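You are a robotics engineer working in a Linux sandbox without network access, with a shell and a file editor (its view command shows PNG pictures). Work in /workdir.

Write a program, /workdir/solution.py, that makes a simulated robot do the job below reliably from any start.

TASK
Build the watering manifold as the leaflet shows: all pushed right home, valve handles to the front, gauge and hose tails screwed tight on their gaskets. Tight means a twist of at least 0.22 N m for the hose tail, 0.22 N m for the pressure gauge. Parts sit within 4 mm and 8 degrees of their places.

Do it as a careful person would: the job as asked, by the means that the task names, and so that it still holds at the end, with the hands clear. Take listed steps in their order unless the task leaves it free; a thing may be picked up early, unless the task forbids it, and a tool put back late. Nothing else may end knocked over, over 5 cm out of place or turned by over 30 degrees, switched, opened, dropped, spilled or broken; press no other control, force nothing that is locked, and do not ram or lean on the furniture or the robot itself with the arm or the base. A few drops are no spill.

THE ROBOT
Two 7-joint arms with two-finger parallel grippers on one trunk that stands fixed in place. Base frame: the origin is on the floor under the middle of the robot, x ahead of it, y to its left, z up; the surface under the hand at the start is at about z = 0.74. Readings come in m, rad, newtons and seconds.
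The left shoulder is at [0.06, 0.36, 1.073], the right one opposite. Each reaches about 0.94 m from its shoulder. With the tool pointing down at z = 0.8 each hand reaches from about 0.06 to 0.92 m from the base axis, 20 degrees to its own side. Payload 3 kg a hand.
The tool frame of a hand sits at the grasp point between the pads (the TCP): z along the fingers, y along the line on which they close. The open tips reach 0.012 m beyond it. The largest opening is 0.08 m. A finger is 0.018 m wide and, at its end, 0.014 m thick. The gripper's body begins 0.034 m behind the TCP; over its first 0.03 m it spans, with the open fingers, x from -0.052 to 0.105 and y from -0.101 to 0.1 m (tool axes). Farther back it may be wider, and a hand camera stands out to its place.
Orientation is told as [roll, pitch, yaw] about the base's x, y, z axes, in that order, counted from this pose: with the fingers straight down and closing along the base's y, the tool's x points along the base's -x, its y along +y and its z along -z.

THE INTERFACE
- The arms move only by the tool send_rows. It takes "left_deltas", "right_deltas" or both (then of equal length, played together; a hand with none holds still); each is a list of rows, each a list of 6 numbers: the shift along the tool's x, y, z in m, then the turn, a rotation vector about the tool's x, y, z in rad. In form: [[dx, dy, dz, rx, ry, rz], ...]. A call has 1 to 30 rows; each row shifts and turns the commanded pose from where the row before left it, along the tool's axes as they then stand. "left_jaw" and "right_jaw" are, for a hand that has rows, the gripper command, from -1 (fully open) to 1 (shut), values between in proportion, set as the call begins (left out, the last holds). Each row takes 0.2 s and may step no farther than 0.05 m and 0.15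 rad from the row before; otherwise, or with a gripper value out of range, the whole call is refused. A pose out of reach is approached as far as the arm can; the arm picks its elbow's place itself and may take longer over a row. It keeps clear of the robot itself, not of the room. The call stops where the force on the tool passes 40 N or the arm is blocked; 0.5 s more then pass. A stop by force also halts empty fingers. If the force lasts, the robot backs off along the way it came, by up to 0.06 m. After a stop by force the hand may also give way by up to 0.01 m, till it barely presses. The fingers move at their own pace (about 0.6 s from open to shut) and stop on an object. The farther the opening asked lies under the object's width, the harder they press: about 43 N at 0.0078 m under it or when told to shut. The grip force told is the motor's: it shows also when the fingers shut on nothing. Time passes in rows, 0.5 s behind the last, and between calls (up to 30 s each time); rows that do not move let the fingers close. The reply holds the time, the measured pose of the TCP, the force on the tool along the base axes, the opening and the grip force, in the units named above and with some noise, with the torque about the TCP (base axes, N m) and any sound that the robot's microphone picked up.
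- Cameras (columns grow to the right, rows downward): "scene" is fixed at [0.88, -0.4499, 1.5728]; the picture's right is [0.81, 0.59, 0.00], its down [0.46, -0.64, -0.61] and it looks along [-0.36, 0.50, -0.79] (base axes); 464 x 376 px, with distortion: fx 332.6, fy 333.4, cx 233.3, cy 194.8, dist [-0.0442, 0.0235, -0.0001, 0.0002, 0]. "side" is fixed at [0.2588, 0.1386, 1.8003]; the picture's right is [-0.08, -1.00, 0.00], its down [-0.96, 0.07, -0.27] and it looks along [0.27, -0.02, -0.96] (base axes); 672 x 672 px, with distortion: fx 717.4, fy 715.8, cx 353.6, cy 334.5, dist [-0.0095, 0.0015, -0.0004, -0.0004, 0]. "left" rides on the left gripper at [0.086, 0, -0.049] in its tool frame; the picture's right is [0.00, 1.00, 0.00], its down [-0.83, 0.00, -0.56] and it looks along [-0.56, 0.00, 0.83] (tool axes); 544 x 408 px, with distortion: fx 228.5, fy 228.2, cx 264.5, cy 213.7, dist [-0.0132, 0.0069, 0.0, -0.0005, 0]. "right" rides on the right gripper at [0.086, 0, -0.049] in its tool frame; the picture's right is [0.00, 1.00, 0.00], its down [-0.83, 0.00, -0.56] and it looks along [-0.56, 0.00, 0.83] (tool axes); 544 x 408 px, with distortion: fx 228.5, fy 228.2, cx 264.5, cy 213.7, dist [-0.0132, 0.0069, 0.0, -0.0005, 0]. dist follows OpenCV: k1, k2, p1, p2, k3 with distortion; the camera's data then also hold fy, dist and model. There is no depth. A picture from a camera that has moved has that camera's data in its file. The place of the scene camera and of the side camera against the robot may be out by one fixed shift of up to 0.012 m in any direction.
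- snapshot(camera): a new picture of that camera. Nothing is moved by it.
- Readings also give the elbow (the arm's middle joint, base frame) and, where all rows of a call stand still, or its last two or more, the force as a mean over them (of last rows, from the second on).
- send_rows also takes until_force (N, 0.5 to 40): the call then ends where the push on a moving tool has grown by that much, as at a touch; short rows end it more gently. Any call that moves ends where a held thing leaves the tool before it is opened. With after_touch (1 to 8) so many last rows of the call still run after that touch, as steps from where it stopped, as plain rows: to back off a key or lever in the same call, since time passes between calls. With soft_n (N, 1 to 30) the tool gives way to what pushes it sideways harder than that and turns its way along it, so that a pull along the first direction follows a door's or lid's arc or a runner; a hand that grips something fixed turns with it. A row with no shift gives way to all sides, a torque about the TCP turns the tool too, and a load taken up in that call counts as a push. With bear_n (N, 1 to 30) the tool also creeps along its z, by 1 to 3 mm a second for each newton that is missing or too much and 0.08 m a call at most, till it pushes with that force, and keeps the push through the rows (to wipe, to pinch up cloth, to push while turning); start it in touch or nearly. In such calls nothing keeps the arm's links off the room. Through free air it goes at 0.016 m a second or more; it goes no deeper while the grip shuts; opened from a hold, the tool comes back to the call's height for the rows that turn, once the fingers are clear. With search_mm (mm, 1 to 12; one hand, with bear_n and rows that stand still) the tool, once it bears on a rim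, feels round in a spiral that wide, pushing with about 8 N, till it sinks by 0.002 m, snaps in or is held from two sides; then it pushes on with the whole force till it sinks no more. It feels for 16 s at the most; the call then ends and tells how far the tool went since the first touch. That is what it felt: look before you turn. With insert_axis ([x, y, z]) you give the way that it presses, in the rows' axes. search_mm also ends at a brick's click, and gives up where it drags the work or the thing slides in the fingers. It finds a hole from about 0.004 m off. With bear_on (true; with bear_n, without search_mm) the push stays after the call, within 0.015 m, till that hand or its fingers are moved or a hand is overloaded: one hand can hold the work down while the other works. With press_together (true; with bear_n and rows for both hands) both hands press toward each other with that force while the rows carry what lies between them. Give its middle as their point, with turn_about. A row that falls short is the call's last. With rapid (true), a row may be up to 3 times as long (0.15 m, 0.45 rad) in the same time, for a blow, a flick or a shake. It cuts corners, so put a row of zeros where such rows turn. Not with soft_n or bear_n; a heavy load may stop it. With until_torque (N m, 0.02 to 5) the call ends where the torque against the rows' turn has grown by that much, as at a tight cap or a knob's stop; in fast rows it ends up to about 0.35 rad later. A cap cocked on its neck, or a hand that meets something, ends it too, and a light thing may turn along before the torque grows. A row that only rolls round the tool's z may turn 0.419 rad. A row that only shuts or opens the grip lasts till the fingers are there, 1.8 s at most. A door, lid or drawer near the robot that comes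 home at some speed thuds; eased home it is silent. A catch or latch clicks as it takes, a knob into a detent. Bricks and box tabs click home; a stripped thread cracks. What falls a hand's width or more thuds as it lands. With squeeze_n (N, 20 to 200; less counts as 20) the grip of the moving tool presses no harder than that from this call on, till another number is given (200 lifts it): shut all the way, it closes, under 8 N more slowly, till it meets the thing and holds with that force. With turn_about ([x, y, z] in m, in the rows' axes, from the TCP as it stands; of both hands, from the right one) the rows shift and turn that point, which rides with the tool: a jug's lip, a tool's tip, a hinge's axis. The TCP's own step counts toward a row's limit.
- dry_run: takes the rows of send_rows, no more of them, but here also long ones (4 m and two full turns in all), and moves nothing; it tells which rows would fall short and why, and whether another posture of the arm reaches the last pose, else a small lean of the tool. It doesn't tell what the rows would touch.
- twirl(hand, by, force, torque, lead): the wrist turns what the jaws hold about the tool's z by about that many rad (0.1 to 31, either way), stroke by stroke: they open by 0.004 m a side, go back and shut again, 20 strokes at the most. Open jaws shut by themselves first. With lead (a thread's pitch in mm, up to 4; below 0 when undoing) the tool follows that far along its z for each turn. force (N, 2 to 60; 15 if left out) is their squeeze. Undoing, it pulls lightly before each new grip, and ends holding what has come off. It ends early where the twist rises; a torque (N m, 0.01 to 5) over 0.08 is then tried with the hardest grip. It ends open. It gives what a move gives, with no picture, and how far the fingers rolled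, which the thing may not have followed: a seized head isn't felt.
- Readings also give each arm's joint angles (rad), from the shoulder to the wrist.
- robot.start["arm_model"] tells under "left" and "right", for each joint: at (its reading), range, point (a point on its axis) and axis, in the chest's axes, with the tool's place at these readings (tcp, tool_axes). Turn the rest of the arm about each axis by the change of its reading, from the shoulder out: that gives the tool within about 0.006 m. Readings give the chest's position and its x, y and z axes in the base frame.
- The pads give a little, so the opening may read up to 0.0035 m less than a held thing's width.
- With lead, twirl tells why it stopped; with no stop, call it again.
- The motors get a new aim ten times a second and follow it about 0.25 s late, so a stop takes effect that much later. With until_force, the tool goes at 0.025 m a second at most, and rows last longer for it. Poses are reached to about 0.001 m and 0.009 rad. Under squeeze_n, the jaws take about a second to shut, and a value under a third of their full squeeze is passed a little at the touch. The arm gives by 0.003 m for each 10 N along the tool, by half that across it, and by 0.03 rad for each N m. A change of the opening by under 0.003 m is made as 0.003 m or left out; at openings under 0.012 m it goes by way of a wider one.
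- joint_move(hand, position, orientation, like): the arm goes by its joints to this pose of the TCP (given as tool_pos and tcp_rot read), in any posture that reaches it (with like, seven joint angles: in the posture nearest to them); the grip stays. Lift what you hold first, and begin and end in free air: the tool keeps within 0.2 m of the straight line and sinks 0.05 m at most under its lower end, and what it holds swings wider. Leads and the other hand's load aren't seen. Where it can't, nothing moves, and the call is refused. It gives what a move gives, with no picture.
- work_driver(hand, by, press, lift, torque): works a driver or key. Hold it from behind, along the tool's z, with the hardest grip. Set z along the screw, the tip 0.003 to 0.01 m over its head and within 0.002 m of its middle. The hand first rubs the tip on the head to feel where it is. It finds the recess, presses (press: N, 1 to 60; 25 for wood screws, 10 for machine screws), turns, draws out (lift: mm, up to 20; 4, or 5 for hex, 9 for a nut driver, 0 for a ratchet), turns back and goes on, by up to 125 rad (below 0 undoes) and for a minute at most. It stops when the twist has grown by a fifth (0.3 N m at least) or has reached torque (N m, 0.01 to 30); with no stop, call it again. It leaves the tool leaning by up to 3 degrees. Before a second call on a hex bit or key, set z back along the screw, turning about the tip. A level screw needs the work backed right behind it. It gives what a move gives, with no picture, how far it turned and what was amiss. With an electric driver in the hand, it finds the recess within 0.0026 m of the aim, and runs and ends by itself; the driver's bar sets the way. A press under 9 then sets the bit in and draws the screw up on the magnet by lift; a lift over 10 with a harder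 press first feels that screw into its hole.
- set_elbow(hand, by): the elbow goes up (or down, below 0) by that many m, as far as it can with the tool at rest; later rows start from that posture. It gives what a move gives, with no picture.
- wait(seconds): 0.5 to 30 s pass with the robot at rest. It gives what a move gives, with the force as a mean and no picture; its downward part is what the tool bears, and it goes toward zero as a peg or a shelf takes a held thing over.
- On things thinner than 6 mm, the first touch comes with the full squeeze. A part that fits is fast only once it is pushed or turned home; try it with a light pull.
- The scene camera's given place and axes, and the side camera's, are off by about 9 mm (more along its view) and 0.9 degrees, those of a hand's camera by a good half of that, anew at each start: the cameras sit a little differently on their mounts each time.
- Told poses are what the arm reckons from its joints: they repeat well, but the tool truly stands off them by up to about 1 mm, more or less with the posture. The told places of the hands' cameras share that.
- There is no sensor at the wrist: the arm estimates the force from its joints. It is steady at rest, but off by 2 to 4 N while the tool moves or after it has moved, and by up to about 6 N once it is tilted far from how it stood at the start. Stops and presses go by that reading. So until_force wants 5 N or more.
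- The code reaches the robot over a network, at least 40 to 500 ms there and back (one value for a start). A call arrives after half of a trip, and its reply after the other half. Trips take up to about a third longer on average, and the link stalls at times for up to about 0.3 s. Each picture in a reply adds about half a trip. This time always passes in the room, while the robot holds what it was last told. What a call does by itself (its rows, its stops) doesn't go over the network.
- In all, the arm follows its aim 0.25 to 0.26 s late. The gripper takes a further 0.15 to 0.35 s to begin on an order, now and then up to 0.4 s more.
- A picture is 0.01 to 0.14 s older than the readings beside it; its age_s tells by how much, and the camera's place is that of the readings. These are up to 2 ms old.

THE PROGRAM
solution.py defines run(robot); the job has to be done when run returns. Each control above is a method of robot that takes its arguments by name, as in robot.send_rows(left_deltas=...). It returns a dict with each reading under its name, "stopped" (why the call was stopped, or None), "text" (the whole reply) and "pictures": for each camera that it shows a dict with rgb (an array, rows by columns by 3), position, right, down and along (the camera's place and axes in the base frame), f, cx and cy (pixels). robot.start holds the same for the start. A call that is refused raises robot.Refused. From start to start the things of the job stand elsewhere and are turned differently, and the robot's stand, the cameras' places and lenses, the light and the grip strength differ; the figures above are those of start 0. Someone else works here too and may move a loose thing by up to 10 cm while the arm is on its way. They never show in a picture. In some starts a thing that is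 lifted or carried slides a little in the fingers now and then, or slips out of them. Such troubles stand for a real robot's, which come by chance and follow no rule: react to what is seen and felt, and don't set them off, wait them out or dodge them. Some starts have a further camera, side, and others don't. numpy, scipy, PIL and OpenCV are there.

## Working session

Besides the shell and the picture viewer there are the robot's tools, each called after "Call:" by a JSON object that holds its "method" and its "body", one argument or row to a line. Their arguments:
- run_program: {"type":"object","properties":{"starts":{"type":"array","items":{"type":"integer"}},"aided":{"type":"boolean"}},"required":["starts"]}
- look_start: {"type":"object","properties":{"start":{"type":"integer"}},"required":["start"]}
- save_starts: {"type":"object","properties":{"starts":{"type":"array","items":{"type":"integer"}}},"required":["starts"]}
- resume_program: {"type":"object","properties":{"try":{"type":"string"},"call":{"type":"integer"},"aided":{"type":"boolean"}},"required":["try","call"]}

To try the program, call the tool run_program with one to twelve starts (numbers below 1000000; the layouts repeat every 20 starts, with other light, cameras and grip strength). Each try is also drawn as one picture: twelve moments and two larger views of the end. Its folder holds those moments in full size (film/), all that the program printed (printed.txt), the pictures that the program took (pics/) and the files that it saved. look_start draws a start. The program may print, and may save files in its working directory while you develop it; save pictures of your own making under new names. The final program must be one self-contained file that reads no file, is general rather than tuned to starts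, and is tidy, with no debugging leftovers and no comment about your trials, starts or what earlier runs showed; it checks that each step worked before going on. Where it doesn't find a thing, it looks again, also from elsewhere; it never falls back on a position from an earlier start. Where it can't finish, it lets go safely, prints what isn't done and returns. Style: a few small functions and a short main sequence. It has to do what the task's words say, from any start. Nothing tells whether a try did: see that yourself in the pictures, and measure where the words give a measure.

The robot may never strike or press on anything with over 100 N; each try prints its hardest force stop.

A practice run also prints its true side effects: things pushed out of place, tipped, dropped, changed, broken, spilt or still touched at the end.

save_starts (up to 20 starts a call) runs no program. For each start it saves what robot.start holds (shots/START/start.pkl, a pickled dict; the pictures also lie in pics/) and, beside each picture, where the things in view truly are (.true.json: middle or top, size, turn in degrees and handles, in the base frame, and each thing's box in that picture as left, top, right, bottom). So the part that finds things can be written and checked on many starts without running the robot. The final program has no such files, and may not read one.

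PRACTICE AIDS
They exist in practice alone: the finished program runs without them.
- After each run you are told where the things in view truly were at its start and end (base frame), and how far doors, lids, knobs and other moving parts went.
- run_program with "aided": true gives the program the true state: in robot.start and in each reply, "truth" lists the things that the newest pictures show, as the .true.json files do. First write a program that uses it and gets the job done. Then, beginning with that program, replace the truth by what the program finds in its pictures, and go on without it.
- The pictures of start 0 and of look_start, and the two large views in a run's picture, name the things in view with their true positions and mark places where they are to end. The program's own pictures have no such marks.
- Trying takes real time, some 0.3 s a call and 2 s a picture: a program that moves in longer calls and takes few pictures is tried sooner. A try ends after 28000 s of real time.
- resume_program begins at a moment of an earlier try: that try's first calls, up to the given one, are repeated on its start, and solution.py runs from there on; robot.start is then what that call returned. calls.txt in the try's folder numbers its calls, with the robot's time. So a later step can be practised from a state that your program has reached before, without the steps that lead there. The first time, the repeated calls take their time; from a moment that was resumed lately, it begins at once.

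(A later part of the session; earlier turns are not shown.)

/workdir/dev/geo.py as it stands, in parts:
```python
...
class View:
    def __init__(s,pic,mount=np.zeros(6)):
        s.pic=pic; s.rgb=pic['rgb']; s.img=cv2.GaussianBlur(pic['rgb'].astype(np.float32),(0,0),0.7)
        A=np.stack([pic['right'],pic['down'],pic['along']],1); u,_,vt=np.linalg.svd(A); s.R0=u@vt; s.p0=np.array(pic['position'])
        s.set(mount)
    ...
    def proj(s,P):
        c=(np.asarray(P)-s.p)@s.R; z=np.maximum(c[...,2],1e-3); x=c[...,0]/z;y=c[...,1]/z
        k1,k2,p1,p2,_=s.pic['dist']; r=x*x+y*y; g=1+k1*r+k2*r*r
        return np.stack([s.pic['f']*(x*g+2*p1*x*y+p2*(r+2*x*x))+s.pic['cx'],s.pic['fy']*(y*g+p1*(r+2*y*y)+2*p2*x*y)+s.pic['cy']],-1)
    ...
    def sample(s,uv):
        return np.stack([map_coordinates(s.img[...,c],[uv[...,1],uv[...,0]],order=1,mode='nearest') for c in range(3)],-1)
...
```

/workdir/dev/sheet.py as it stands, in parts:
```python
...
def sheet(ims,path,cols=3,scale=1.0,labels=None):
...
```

View /workdir/v/a.png

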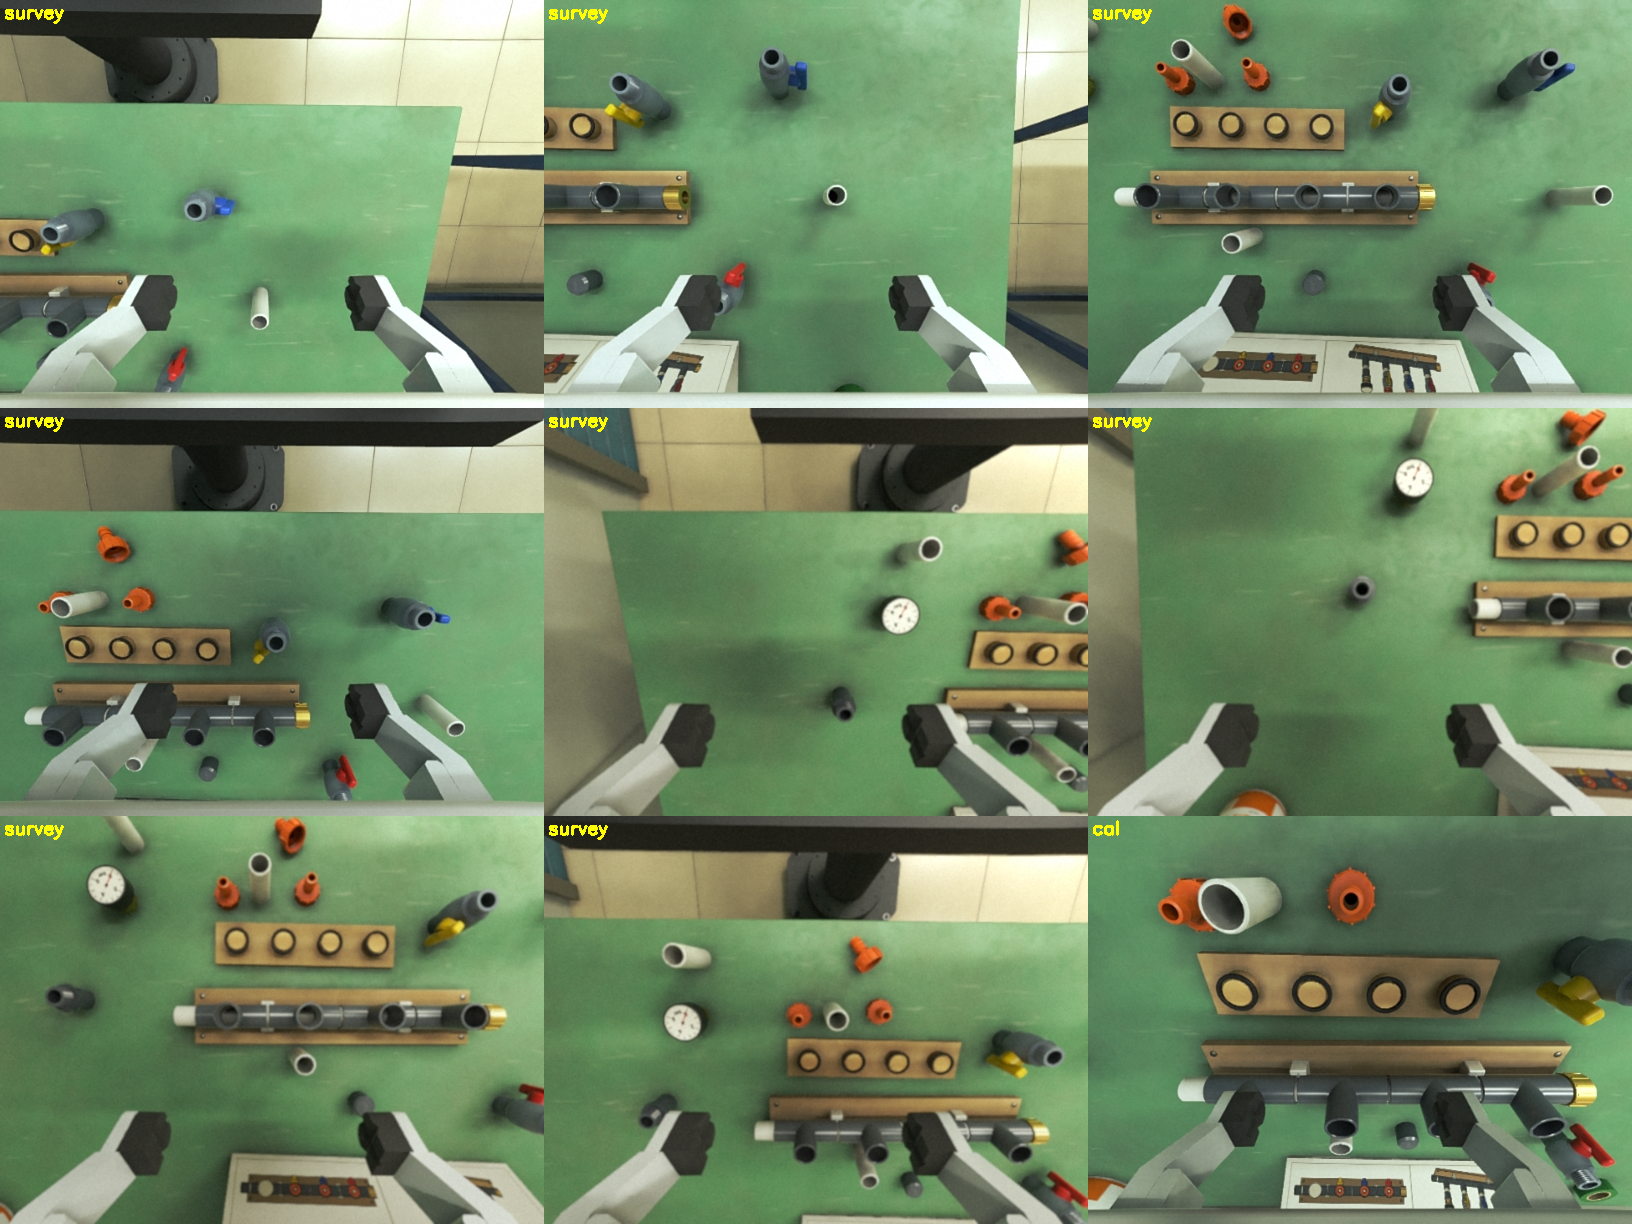

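View /workdir/v/b.png

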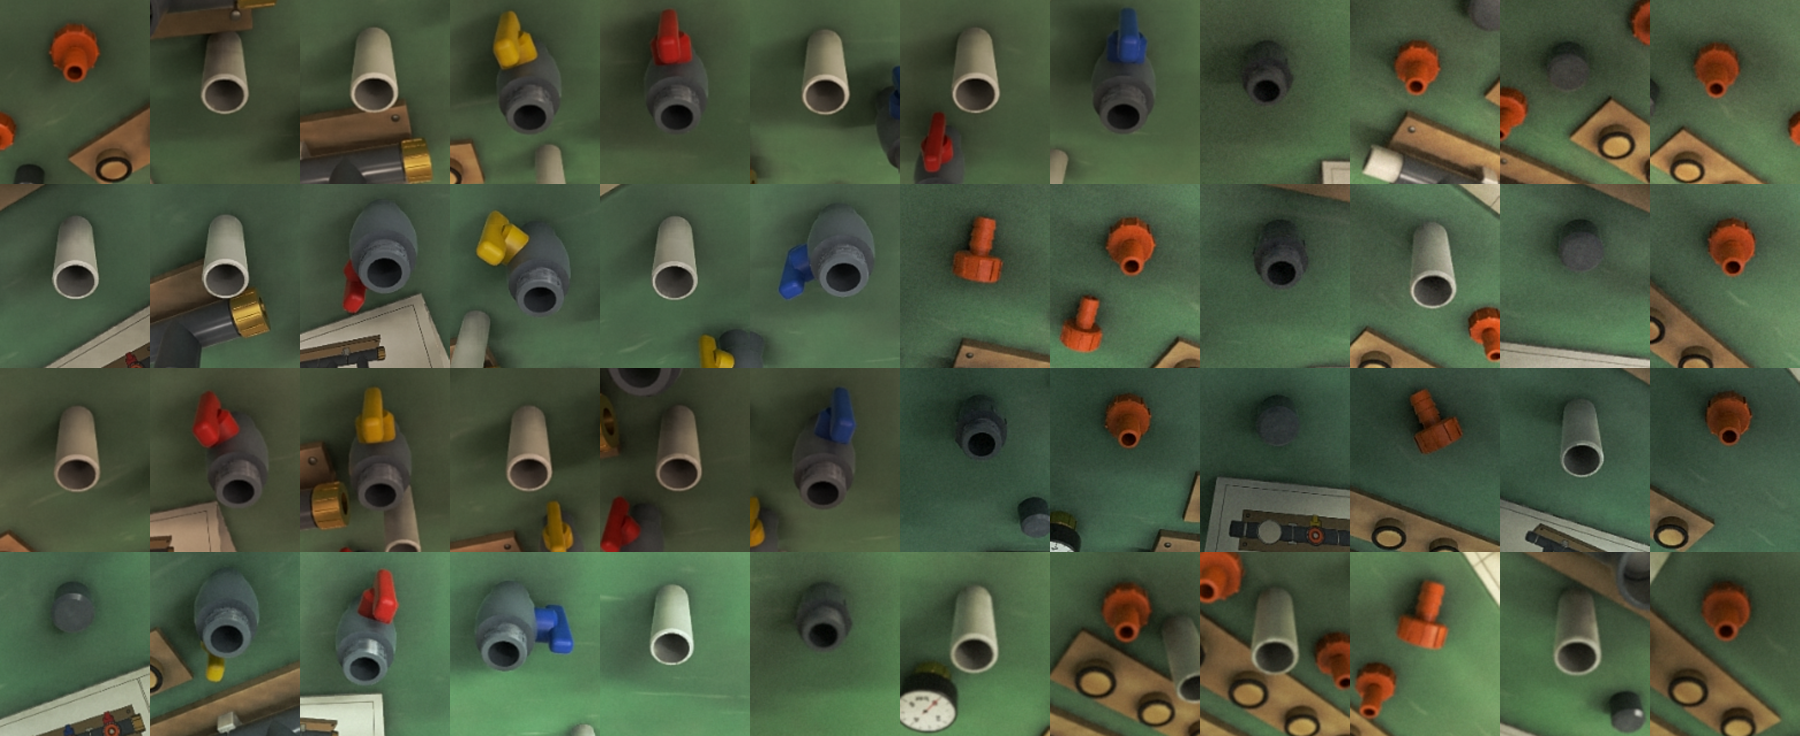

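```bash
cd /workdir; cat > dev/stat1.py <<'EOF'
import sys; sys.path.insert(0,'dev')
from geo import *
import matplotlib
EOF
python3 -c "import matplotlib" 2>&1; cat > dev/stat1.py <<'EOF'
import sys; sys.path.insert(0,'dev')
from geo import *
np.set_printoptions(precision=2,suppress=True,linewidth=200)
rng=np.random.default_rng(0)
for s in (0,2,6,7):
  D=pickle.load(open(f'runs/022_start{s}/log.pkl','rb'))
  for cam in('left','right'):
    V=[View(l['pic']) for l in D['log'] if l['cam']==cam and l['tag']=='survey']
    def samp(P):
        o=[]
        for v in V:
            uv=v.proj(P); ok=(uv[:,0]>5)&(uv[:,0]<540)&(uv[:,1]>5)&(uv[:,1]<265); o.append(v.sample(uv[ok]))
        return np.log(np.concatenate(o)+4)
    T=samp(np.c_[rng.uniform(0.33,0.75,3000),rng.uniform(-0.4,0.5,3000),np.full(3000,0.74)]); m=np.median(T,0)
    def feat(c): c=c-m; return np.c_[c.mean(1),c[:,1]-(c[:,0]+c[:,2])/2,c[:,0]-c[:,2]]
    out='%d %s %s table g %s'%(s,cam[0],np.exp(m).round(),np.percentile(feat(T)[:,1],[15,25,75,95]))
    for key,dz,off in(('riser',0.01,0),('valve',0.0,-0.01),('stop',0,0),('adaptor',-0.005,0),('tail',-0.01,0),('valve',0,0.025),('gasket',0,0)):
        P=[np.array(t['centre'])+[off*np.sin(np.radians(t['yaw']))*1,-off*np.cos(np.radians(t['yaw'])),dz]+rng.normal(0,0.003,(20,3)) for t in D['truth'] if key in t['name']]
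        f=feat(samp(np.concatenate(P))) if P else []
        if len(f) and off<=0: out+=' | %s %s'%(key,np.median(f,0))
    print(out)
EOF
python3 dev/stat1.py
```

```text
Traceback (most recent call last):
  File "<string>", line 1, in <module>
    import matplotlib
ModuleNotFoundError: No module named 'matplotlib'
0 l [ 91. 109.  75.] table g [-0.21 -0.09  0.02  0.06] | riser [-0.12 -0.18  0.07] | valve [-0.44 -0.24 -0.15] | stop [-0.28 -0.27 -0.1 ] | tail [-0.28 -0.26  1.81] | gasket [ 0.35 -0.14  0.62]
0 r [105. 127.  86.] table g [-0.16 -0.04  0.03  0.06] | stop [-0.08 -0.26 -0.08] | tail [-0.12 -0.33  1.08] | gasket [ 0.15 -0.16  0.5 ]
2 l [ 96. 121.  90.] table g [-0.2  -0.06  0.02  0.05] | riser [ 0.21 -0.19  0.09] | valve [-0.33 -0.25 -0.15] | stop [-0.25 -0.26 -0.09] | adaptor [-0.62 -0.26 -0.12] | tail [-0.6  -0.18  1.88] | gasket [ 0.23 -0.16  0.68]
2 r [ 96. 120.  87.] table g [-0.19 -0.13  0.04  0.07] | riser [ 0.01 -0.14  0.05] | valve [-0.37 -0.19 -0.16] | stop [-0.33 -0.24 -0.14] | adaptor [-0.5  -0.25 -0.16] | tail [-0.37 -0.29  1.56] | gasket [ 0.35 -0.13  0.57]
6 l [ 90. 100.  71.] table g [-0.17 -0.04  0.02  0.05] | riser [ 0.03 -0.18  0.08] | valve [-0.4  -0.24 -0.13] | adaptor [-0.51 -0.21 -0.1 ] | tail [-0.81 -0.12  2.09] | gasket [ 0.35 -0.14  0.69]
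6 r [ 80. 104.  80.] table g [-0.17 -0.07  0.04  0.07] | riser [-0.09 -0.1   0.04] | valve [-0.56 -0.17 -0.1 ] | adaptor [-0.73 -0.16 -0.15] | tail [-0.71 -0.17  1.49] | gasket [ 0.36 -0.12  0.58]
7 l [104. 143. 101.] table g [-0.2  -0.06  0.03  0.06] | riser [ 0.04 -0.22  0.06] | valve [-0.35 -0.26 -0.17] | tail [-0.6  -0.23  1.83] | gasket [ 0.2  -0.16  0.63]
7 r [113. 140.  93.] table g [-0.19 -0.14  0.04  0.08] | riser [-0.01 -0.18  0.03] | valve [-0.44 -0.21 -0.14] | adaptor [-0.72 -0.23 -0.17] | tail [-0.5  -0.26  1.37] | gasket [ 0.29 -0.12  0.52]
```

```bash
cd /workdir; cat > dev/stat2.py <<'EOF'
import sys; sys.path.insert(0,'dev')
from geo import *; from sheet import *
ims=[]
for s,idx in ((6,(2,6)),(0,(2,7))):
  D=pickle.load(open(f'runs/022_start{s}/log.pkl','rb'))['log']
  near=[i for i,l in enumerate(D) if 'stop' in l['tag'] or 'red' in l['tag']]
  for i in list(idx)+near[:1]:
    c=np.log(cv2.GaussianBlur(D[i]['pic']['rgb'].astype(np.float32),(0,0),1.0)+4)
    g=c[...,1]-(c[...,0]+c[...,2])/2; m=np.median(g[g>np.percentile(g,40)])
    ims.append(np.repeat(np.clip((g-m+0.35)*600,0,255).astype(np.uint8)[...,None],3,2))
sheet(ims,'v/a.png',3,1.0,['']*6)
EOF
python3 dev/stat2.py
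```

```text
(no output)
```

View /workdir/v/a.png

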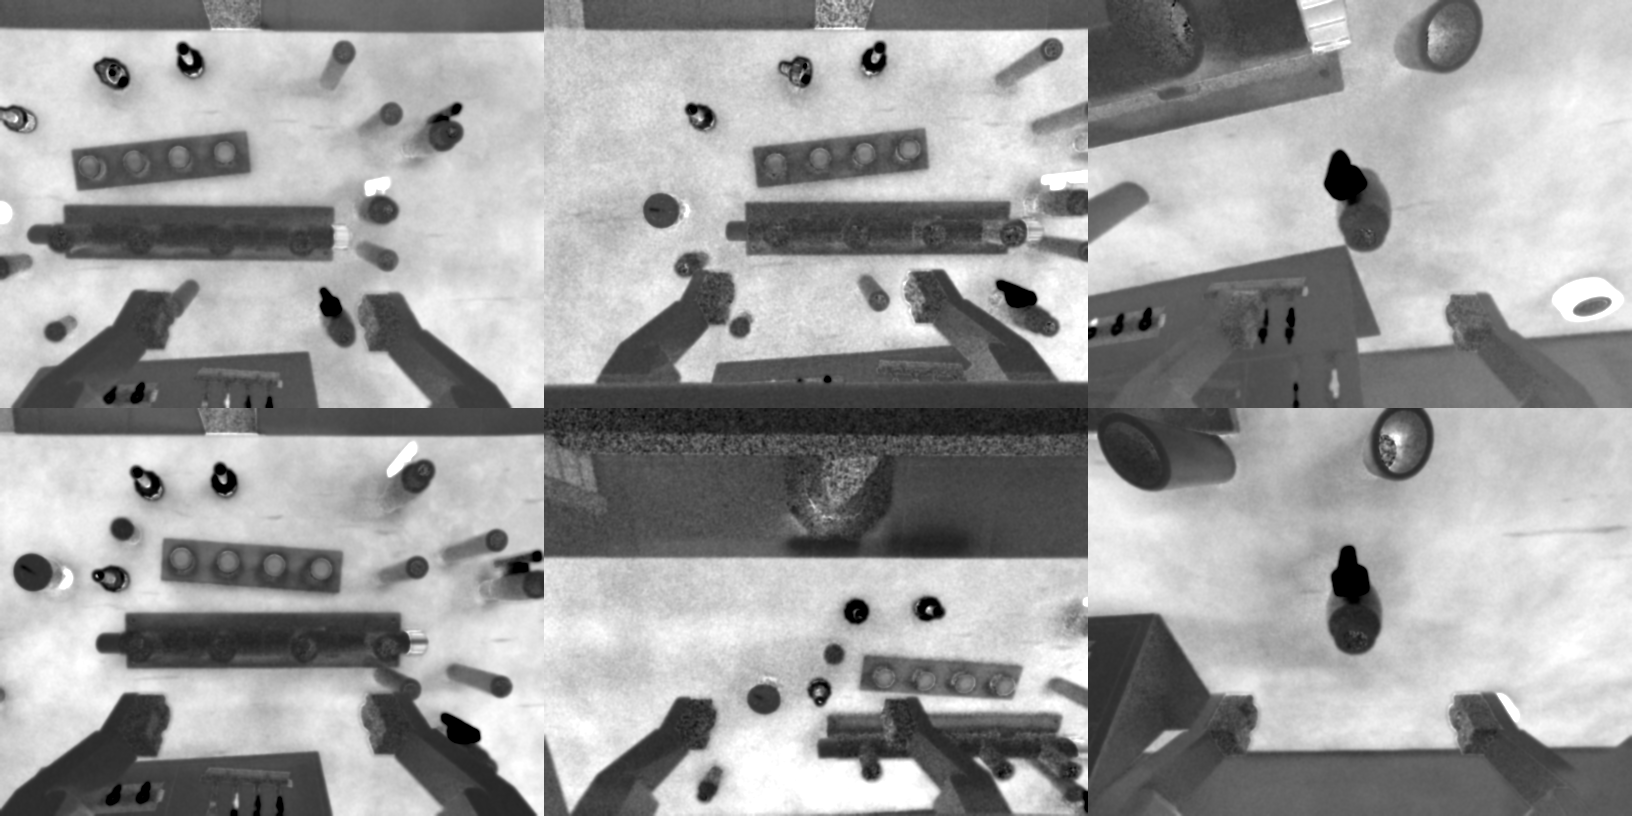

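```bash
cd /workdir; cat > src/a_head.py <<'EOF'
"""Builds the watering manifold with two arms, guided by the two hand cameras."""
import itertools
from dataclasses import dataclass, replace

import cv2
import numpy as np
from scipy.ndimage import distance_transform_edt, map_coordinates
from scipy.optimize import least_squares
from scipy.spatial.transform import Rotation

TABLE = 0.74
X, Y, UP = np.eye(3)
deg = np.radians


class Trouble(Exception):
    """A step did not work."""


def turn(vector):
    return Rotation.from_rotvec(vector).as_matrix()


def unit(vectors):
    return vectors / (np.linalg.norm(vectors, axis=-1, keepdims=True) + 1e-12)


def wrap(angle):
    return (angle + np.pi) % (2 * np.pi) - np.pi


@dataclass(eq=False)
class Pose:
    pos: np.ndarray
    rot: np.ndarray

    def __matmul__(self, other):
        """Chains two poses, or carries points from this frame into its parent."""
        if isinstance(other, Pose):
            return Pose(self @ other.pos, self.rot @ other.rot)
        return np.asarray(other) @ self.rot.T + self.pos

    def inverse(self):
        return Pose(-self.pos @ self.rot, self.rot.T)

    def moved(self, shift):
        return Pose(self.pos + shift, self.rot)

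    @property
    def axis(self):
        return self.rot[:, 2]


def frame(x=0.0, y=0.0, z=0.0, yaw=0.0, pitch=0.0):
    return Pose(np.array([x, y, z]), turn(UP * yaw) @ turn(Y * pitch))
EOF
cat > src/b_shapes.py <<'EOF'
# ---------------------------------------------------------------- shapes of the parts

class Turned:
    """A turned solid, given by its section: (radius, height) corners in mm, anticlockwise."""
    CELL, MARGIN, SIDES = 0.00025, 0.02, 32

    def __init__(self, colour, section, place=frame()):
        self.colour, self.place = colour, place
        self.section = np.array(section) / 1000
        self.low = self.section[:, 1].min() - self.MARGIN
        cells = (self.section - [0, self.low]) / self.CELL
        solid = np.zeros((cells.max(0) + self.MARGIN / self.CELL).astype(int)[::-1], np.uint8)
        cv2.fillPoly(solid, [np.round(cells).astype(np.int32)], 1)
        outside, inside = distance_transform_edt(1 - solid), distance_transform_edt(solid)
        self.depth = (outside - np.maximum(inside - 1, 0)) * self.CELL
        reach, top = self.section.max(0)
        self.corners = place @ list(itertools.product((-reach, reach), (-reach, reach), (self.low + self.MARGIN, top)))

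    def distance(self, points):
        p = self.place.inverse() @ points
        cells = np.stack([p[..., 2] - self.low, np.hypot(p[..., 0], p[..., 1])]) / self.CELL
        return map_coordinates(self.depth, cells, order=0, mode='nearest')

    def edges(self):
        """Rows of point, direction, the normals of the two faces that meet there, and sharpness."""
        def spun(vector, shift=0.0):
            angle = (np.arange(self.SIDES) + shift) * 2 * np.pi / self.SIDES
            return np.c_[vector[0] * np.cos(angle), vector[0] * np.sin(angle), np.full(self.SIDES, vector[1])]

        steps = np.roll(self.section, -1, 0) - self.section
        normals = unit(steps[:, ::-1] * [1, -1])
        rows = []
        for corner, step, normal, before in zip(self.section, steps, normals, np.roll(normals, 1, 0)):
            if corner[0] > 0 and before[0] * normal[1] > before[1] * normal[0]:
                rows.append((spun(corner), spun([1, 0], self.SIDES / 4), spun(before), spun(normal),
                             before @ normal < 0.6))
            count = int(abs(step[1]) / 0.003) if corner[0] > 0 else 0
            for part in (np.arange(count) + 0.5) / max(count, 1):
                rows.append((spun(corner + part * step), spun(unit(step)), spun(normal, -0.5), spun(normal, 0.5), False))
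        rot = self.place.rot.T
        return np.vstack([np.c_[self.place @ p, t @ rot, a @ rot, b @ rot, np.full(self.SIDES, sharp)]
                          for p, t, a, b, sharp in rows])


class Slab:
    """A box between two corners in mm."""

    def __init__(self, colour, low, high):
        self.colour, self.corners = colour, np.array([low, high]) / 1000

    def distance(self, points):
        beyond = np.maximum(self.corners[0] - points, points - self.corners[1])
        return np.linalg.norm(np.maximum(beyond, 0), axis=-1) + np.minimum(beyond.max(-1), 0)

    def edges(self):
        return np.zeros((0, 13))


class Shape:
    """Coloured pieces, with their edges and with sample points inside, on and around them."""

    def __init__(self, *pieces):
        self.pieces = pieces
        self.edges = np.vstack([piece.edges() for piece in pieces])
        corners = np.vstack([piece.corners for piece in pieces])
        spans = zip(corners.min(0) - 0.012, corners.max(0) + 0.012)
        grid = np.stack(np.meshgrid(*[np.arange(a, b, 0.003) for a, b in spans]), -1).reshape(-1, 3)
        each = np.array([piece.distance(grid) for piece in pieces])
        depth, mixed = each.min(0), np.random.default_rng(0).permutation(len(grid))
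        inner = mixed[(depth[mixed] < -0.0005) & (depth[mixed] > -0.008)][:300]
        self.inside, self.colours = grid[inner], np.array([HUES[pieces[k].colour] for k in each.argmin(0)[inner]])
        self.skin = grid[mixed[np.abs(depth[mixed]) < 0.0012]][:900]
        self.around = grid[mixed[(depth[mixed] > 0.006) & (depth[mixed] < 0.010)]][:200]

    def distance(self, points):
        return np.min([piece.distance(points) for piece in self.pieces], axis=0)

    def contour(self, eye):
        """Points and directions of the outline and the creases that are seen from eye."""
        sight = unit(eye - self.edges[:, :3])
        first, second = [(self.edges[:, k:k + 3] * sight).sum(1) > 0 for k in (6, 9)]
        shown = (first != second) | (first & (self.edges[:, 12] > 0))
        edges, sight = self.edges[shown], sight[shown]
        rays = edges[:, None, :3] + sight[:, None] * np.geomspace(0.0005, 0.08, 24)[:, None]
        edges = edges[self.distance(rays).min(1) > -0.0005]
        return edges[:, :3], edges[:, 3:6]


def tube(colour, radius, low, high, bore=0.0, place=frame()):
    mouth = [(bore, high), (bore, high - 2), (0, high - 2)] if bore else [(0, high)]
    return Turned(colour, [(0, low), (radius, low), (radius, high), *mouth], place)


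def valve(colour):
    body = [(0, 0), (15.5, 0), (15.5, 17), (19, 24), (20.5, 31), (20.5, 43), (19, 50), (16.5, 56), (16.5, 61),
            (13, 61), (13, 76), (9, 76), (9, 74), (0, 74)]
    return Shape(Turned('grey', body), tube(colour, 10.5, 18, 31, place=frame(z=0.0375, pitch=deg(90))),
                 tube(colour, 5.7, 12, 65, place=frame(x=0.0355)))


def gasket(place=frame()):
    angle = np.arange(8) * np.pi / 4
    return Turned('black', np.c_[15.25 + 1.75 * np.cos(angle), 1.75 * np.sin(angle)], place)


# Log colour of each paint against the table's: mean and spread of lightness, red/green and blue/green.
PAINTS = {
    'table': ((0.0, 0.0, 0.0), (0.35, 0.07, 0.06)),
    'white': ((0.1, 0.22, 0.15), (0.3, 0.09, 0.09)),
    'grey': ((-0.5, 0.17, 0.31), (0.35, 0.09, 0.1)),
    'black': ((-1.3, 0.25, 0.2), (0.45, 0.2, 0.2)),
    'wood': ((0.1, 0.48, -0.1), (0.4, 0.1, 0.12)),
    'orange': ((-0.5, 1.1, -0.6), (0.5, 0.3, 0.45)),
    'red': ((-0.7, 1.75, 0.2), (0.5, 0.45, 0.35)),
    'yellow': ((-0.3, 0.42, -1.1), (0.5, 0.14, 0.55)),
    'blue': ((-0.5, -0.3, 0.95), (0.45, 0.3, 0.25)),
}
HUES = {name: k for k, name in enumerate(PAINTS)}
SOCKETS = (0.1425, 0.0475, -0.0475, -0.1425)  # along the manifold, from the brass end
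PEGS = [frame(y=y, z=0.0207) for y in (0.0975, 0.0325, -0.0325, -0.0975)]
PIPE = frame(z=0.036, yaw=deg(90), pitch=deg(90))
SHAPES = {
    'manifold': Shape(tube('grey', 15.7, -190.5, 190.5, place=PIPE), tube('white', 13.3, -216.5, -190.5, place=PIPE),
                      tube('yellow', 18, 190.5, 210, place=PIPE), Slab('wood', (-37, -192, 0), (37, 192, 10)),
                      *[tube('grey', 15.7, 36, 82.5, 13.3, frame(y=y)) for y in SOCKETS]),
    'peg strip': Shape(Slab('wood', (-26, -124, 0), (26, 124, 8)), *[gasket(peg) for peg in PEGS],
                       *[tube('wood', 12.7, -12, 1.2, place=peg) for peg in PEGS]),
    'stop end': Shape(tube('grey', 16, 0, 27.5)),
    'riser': Shape(tube('white', 13.1, 0, 70, 10.5)),
    'red valve': valve('red'),
    'blue valve': valve('blue'),
    'yellow valve': valve('yellow'),
    'adaptor': Shape(tube('grey', 15.5, 0, 22), tube('grey', 17.3, 22, 35), tube('grey', 13, 35, 50, 9)),
    'gasket': Shape(gasket()),
    'hose tail': Shape(tube('orange', 16.8, 0, 15), tube('orange', 7.3, 15, 43, 4.5)),
    'gauge': Shape(tube('yellow', 16.8, 0, 16), tube('black', 25, 22, 43.5), tube('white', 23, 40, 44)),
}
EOF
cat > src/c_view.py <<'EOF'
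# ---------------------------------------------------------------- pictures

def hand_boxes(opening):
    """The hand as boxes in the tool frame, the fingers first."""
    boxes = []
    for side in (-1, 1):
        for thick, back, front in ((0.015, -0.009, 0.012), (0.026, -0.034, -0.009)):
            near, far = sorted(side * (opening / 2 + np.array([0, thick])))
            boxes.append([(-0.0095, near, back), (0.0095, far, front)])
    return np.array(boxes + [[(-0.022, -0.101, -0.1), (0.022, 0.101, -0.034)],
                             [(-0.032, -0.101, -0.15), (0.032, 0.101, -0.06)],
                             [(-0.052, -0.017, -0.08), (-0.02, 0.017, -0.044)],
                             [(0.02, -0.016, -0.1), (0.11, 0.016, -0.047)],
                             [(-0.046, -0.046, -0.26), (0.046, 0.046, -0.1)]])


def log_colour(rgb):
    r, g, b = np.moveaxis(np.log(rgb + 4), -1, 0)
    return np.stack([(r + g + b) / 3, r - g, b - g], -1)


class Camera:
    """What is learnt about a hand camera: how it sits on its mount and how it shows the table's green."""

    def __init__(self):
        self.mount, self.green = np.zeros(6), None

    def learn_green(self, views):
        spots = np.array(list(itertools.product(np.arange(0.32, 0.75, 0.01), np.arange(-0.4, 0.5, 0.01), [TABLE])))
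        seen = np.vstack([log_colour(v.sample(v.rgb, v.project(spots[v.shows(spots)]))) for v in views])
        tint = seen[:, 1] + seen[:, 2]
        self.green = np.median(seen[tint < np.percentile(tint, 85)], axis=0)


class View:
    """A picture from a hand camera."""

    def __init__(self, picture, camera, tool, opening):
        self.picture, self.camera = picture, camera
        u, _, vt = np.linalg.svd(np.stack([picture['right'], picture['down'], picture['along']], 1))
        self.told = Pose(np.array(picture['position']), u @ vt)
        self.rgb = cv2.GaussianBlur(picture['rgb'].astype(np.float32), (0, 0), 0.8)
        self.tones = self.rgb @ np.float32([[0.33, -1.2, 0.8], [0.34, 2.4, 0.0], [0.33, -1.2, -0.8]])
        self.tool, self.opening, self.cached = tool, opening, {}

    @property
    def pose(self):
        return self.told @ Pose(self.camera.mount[3:], turn(self.camera.mount[:3]))

    def project(self, points):
        p, lens = self.pose.inverse() @ points, self.picture
        x, y = [np.clip(p[..., k] / np.maximum(p[..., 2], 1e-3), -3, 3) for k in (0, 1)]
        k1, k2, p1, p2, k3 = lens['dist']
        r = x * x + y * y
        gain = 1 + np.minimum(r, 3) * (k1 + np.minimum(r, 3) * k2)
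        return np.stack([lens['f'] * (x * gain + 2 * p1 * x * y + p2 * (r + 2 * x * x)) + lens['cx'],
                         lens['fy'] * (y * gain + p1 * (r + 2 * y * y) + 2 * p2 * x * y) + lens['cy']], -1)

    @staticmethod
    def sample(image, pixels):
        if pixels.size == 0:
            return np.zeros(pixels.shape[:-1] + image.shape[2:], np.float32)
        grid = pixels.astype(np.float32).reshape(len(pixels), -1, 2)
        return cv2.remap(image, grid, None, cv2.INTER_LINEAR).reshape(pixels.shape[:-1] + image.shape[2:])

    def open_view(self):
        """1 where the hand itself is not in the way."""
        key = ('open', *self.camera.mount)
        if key not in self.cached:
            mask = np.ones(self.rgb.shape[:2], np.float32)
            for box in hand_boxes(self.opening)[:5]:
                pixels = self.project(self.tool @ list(itertools.product(*box.T)))
                cv2.fillConvexPoly(mask, cv2.convexHull(np.round(pixels).astype(np.int32)), 0)
            size = 7 if self.camera.mount.any() else 31
            self.cached[key] = cv2.erode(mask, np.ones((size, size)), borderValue=0)
        return self.cached[key]

    def shows(self, points):
        return self.sample(self.open_view(), self.project(points)) > 0.99

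    def paints(self):
        """For each pixel, how likely each paint is."""
        if 'paints' not in self.cached:
            colour = log_colour(self.rgb) - self.camera.green
            like = np.stack([np.exp(-0.5 * (((colour - mean) / spread) ** 2).sum(-1))
                             for mean, spread in PAINTS.values()], -1)
            self.cached['paints'] = (like / (like.sum(-1, keepdims=True) + 0.002)).astype(np.float32)
        return self.cached['paints']

    def edges_near(self, points, directions, reach):
        """The picture's edges within reach (pixels) of a contour: pixel, normal and strength of each."""
        pixels = self.project(points)
        along = unit(self.project(points + directions * 0.0005) - pixels)
        normals = along[:, ::-1] * [1, -1]
        offsets = np.arange(-reach - 1.5, reach + 1.6, 0.5)
        lines = pixels[:, None] + offsets[:, None] * normals[:, None]
        tones = sum(self.sample(self.tones, lines + k * along[:, None]) for k in (-1, 0, 1)) / 3
        slope = np.linalg.norm(tones[:, 4:] - tones[:, :-4], axis=-1) / (tones[..., 0].mean(1, keepdims=True) + 25)
        left, middle, right = slope[:, :-2], slope[:, 1:-1], slope[:, 2:]
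        offsets = offsets[3:-3]
        peaks = np.minimum(middle, 0.25) * ((middle >= left) & (middle > right)) * np.exp(-0.5 * (offsets / reach) ** 2)
        best = (np.arange(len(points)), peaks.argmax(1))
        fine = 0.25 * (left - right)[best] / np.minimum((left + right - 2 * middle)[best], -1e-6)
        found = pixels + (offsets[best[1]] + np.clip(fine, -0.25, 0.25))[:, None] * normals
        return found, normals, np.where(peaks[best] > 0, np.clip(middle[best] / 0.12 - 0.25, 0, 1), 0)


def fit_edges(views, shapes, place, values, spread, reaches=(4, 3, 2, 1.5)):
    """Adjusts values till the shapes, at the poses that place(values) gives, lie on the pictures' edges.

    spread tells how far off each value may be. Returns the values and the share of the contours that was met.
    """
    first = np.array(values, float)
    steps, met = np.zeros(len(first)), 0.0
    for reach in reaches:
        matches = []
        for (k, pose), view in itertools.product(enumerate(place(first + steps * spread)), views):
            points, directions = shapes[k].contour(pose.inverse() @ view.pose.pos)
            shown = view.shows(pose @ points)
            if shown.sum() > 5:
                matches.append((view, k, points[shown],
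                                *view.edges_near(pose @ points[shown], directions[shown] @ pose.rot.T, reach)))
        if not matches:
            break
        weights = np.concatenate([match[-1] for match in matches])

        def misses(steps):
            poses = place(first + steps * spread)
            return np.concatenate([((view.project(poses[k] @ points) - found) * normals).sum(1)
                                   for view, k, points, found, normals, _ in matches])

        def residuals(steps):
            miss = misses(steps) / (0.25 * reach)
            return np.r_[np.sign(miss) * np.sqrt(weights * np.log1p(miss ** 2)), steps]

        steps = least_squares(residuals, steps, max_nfev=12).x
        met = np.mean(weights * (np.abs(misses(steps)) < 1))
    place(first + steps * spread)
    return first + steps * spread, met
EOF
cat > dev/lib.py <<'EOF'
import glob,pickle,sys,time
sys.path.insert(0,'/workdir/dev')
from sheet import sheet
for f in sorted(glob.glob('/workdir/src/*.py')): exec(compile(open(f).read(),f,'exec'))
np.set_printoptions(precision=4,suppress=True,linewidth=220)
CAMT=Pose(np.array([0.086,0,-0.049]),np.array([[0,1,0],[-0.829,0,-0.559],[-0.559,0,0.829]]).T)
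def mkview(l,cams,opening=0.08):
    v=View(l['pic'],cams[l['cam']],None,l.get('opening',l.get('read',{}).get(l['cam']+'_width',opening))); v.tool=v.told@CAMT.inverse(); v.tag=l['tag']; v.cam=l['cam']; return v
def overlay(v,items,k=4,half=70,centre=None):
    c=v.project(items[0][1]@items[0][0].inside.mean(0)) if centre is None else centre; c=np.round(c).astype(int); hx,hy=half if isinstance(half,tuple) else (half,half)
    M=np.array([[k,0,-(c[0]-hx)*k],[0,k,-(c[1]-hy)*k]],float); im=cv2.warpAffine(v.picture['rgb'],M,(2*hx*k,2*hy*k),flags=cv2.INTER_CUBIC)
    im=np.clip(im*(130/max(np.percentile(im,80),1)),0,255).astype(np.uint8)
    for sh,pose in items:
        P,_=sh.contour(pose.inverse()@v.pose.pos); P=pose@P; P=P[v.shows(P)]
        for u in (v.project(P)-c+[hx,hy])*k: cv2.circle(im,(int(round(u[0])),int(round(u[1]))),1,(255,0,255),-1)
    return im
EOF
cat dev/sheet.py; python3 - <<'EOF'
import time; t=time.time()
exec(open('/workdir/dev/lib.py').read()); print(time.time()-t)
for k,s in SHAPES.items(): print(k,len(s.edges),len(s.inside),len(s.skin),len(s.around))
EOF
```

```text
import cv2,numpy as np
def sheet(ims,path,cols=3,scale=1.0,labels=None):
    ims=[cv2.resize(i,None,fx=scale,fy=scale,interpolation=cv2.INTER_CUBIC if scale>1 else cv2.INTER_AREA) if scale!=1 else i.copy() for i in ims]
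    h=max(i.shape[0] for i in ims);w=max(i.shape[1] for i in ims)
    rows=-(-len(ims)//cols)
    out=np.zeros((rows*h,cols*w,3),np.uint8)
    for k,i in enumerate(ims):
        i=np.ascontiguousarray(i)
        cv2.putText(i,str(labels[k] if labels else k),(4,18),0,0.6,(255,255,0),2)
        out[k//cols*h:k//cols*h+i.shape[0],k%cols*w:k%cols*w+i.shape[1]]=i
    cv2.imwrite(path,out[...,::-1])
1.1897106170654297
manifold 7008 300 900 200
peg strip 1792 300 900 200
stop end 352 300 392 200
riser 832 300 628 200
red valve 1728 300 900 200
blue valve 1728 300 900 200
yellow valve 1728 300 900 200
adaptor 736 300 725 200
gasket 256 0 114 200
hose tail 608 300 470 200
gauge 608 300 900 200
```

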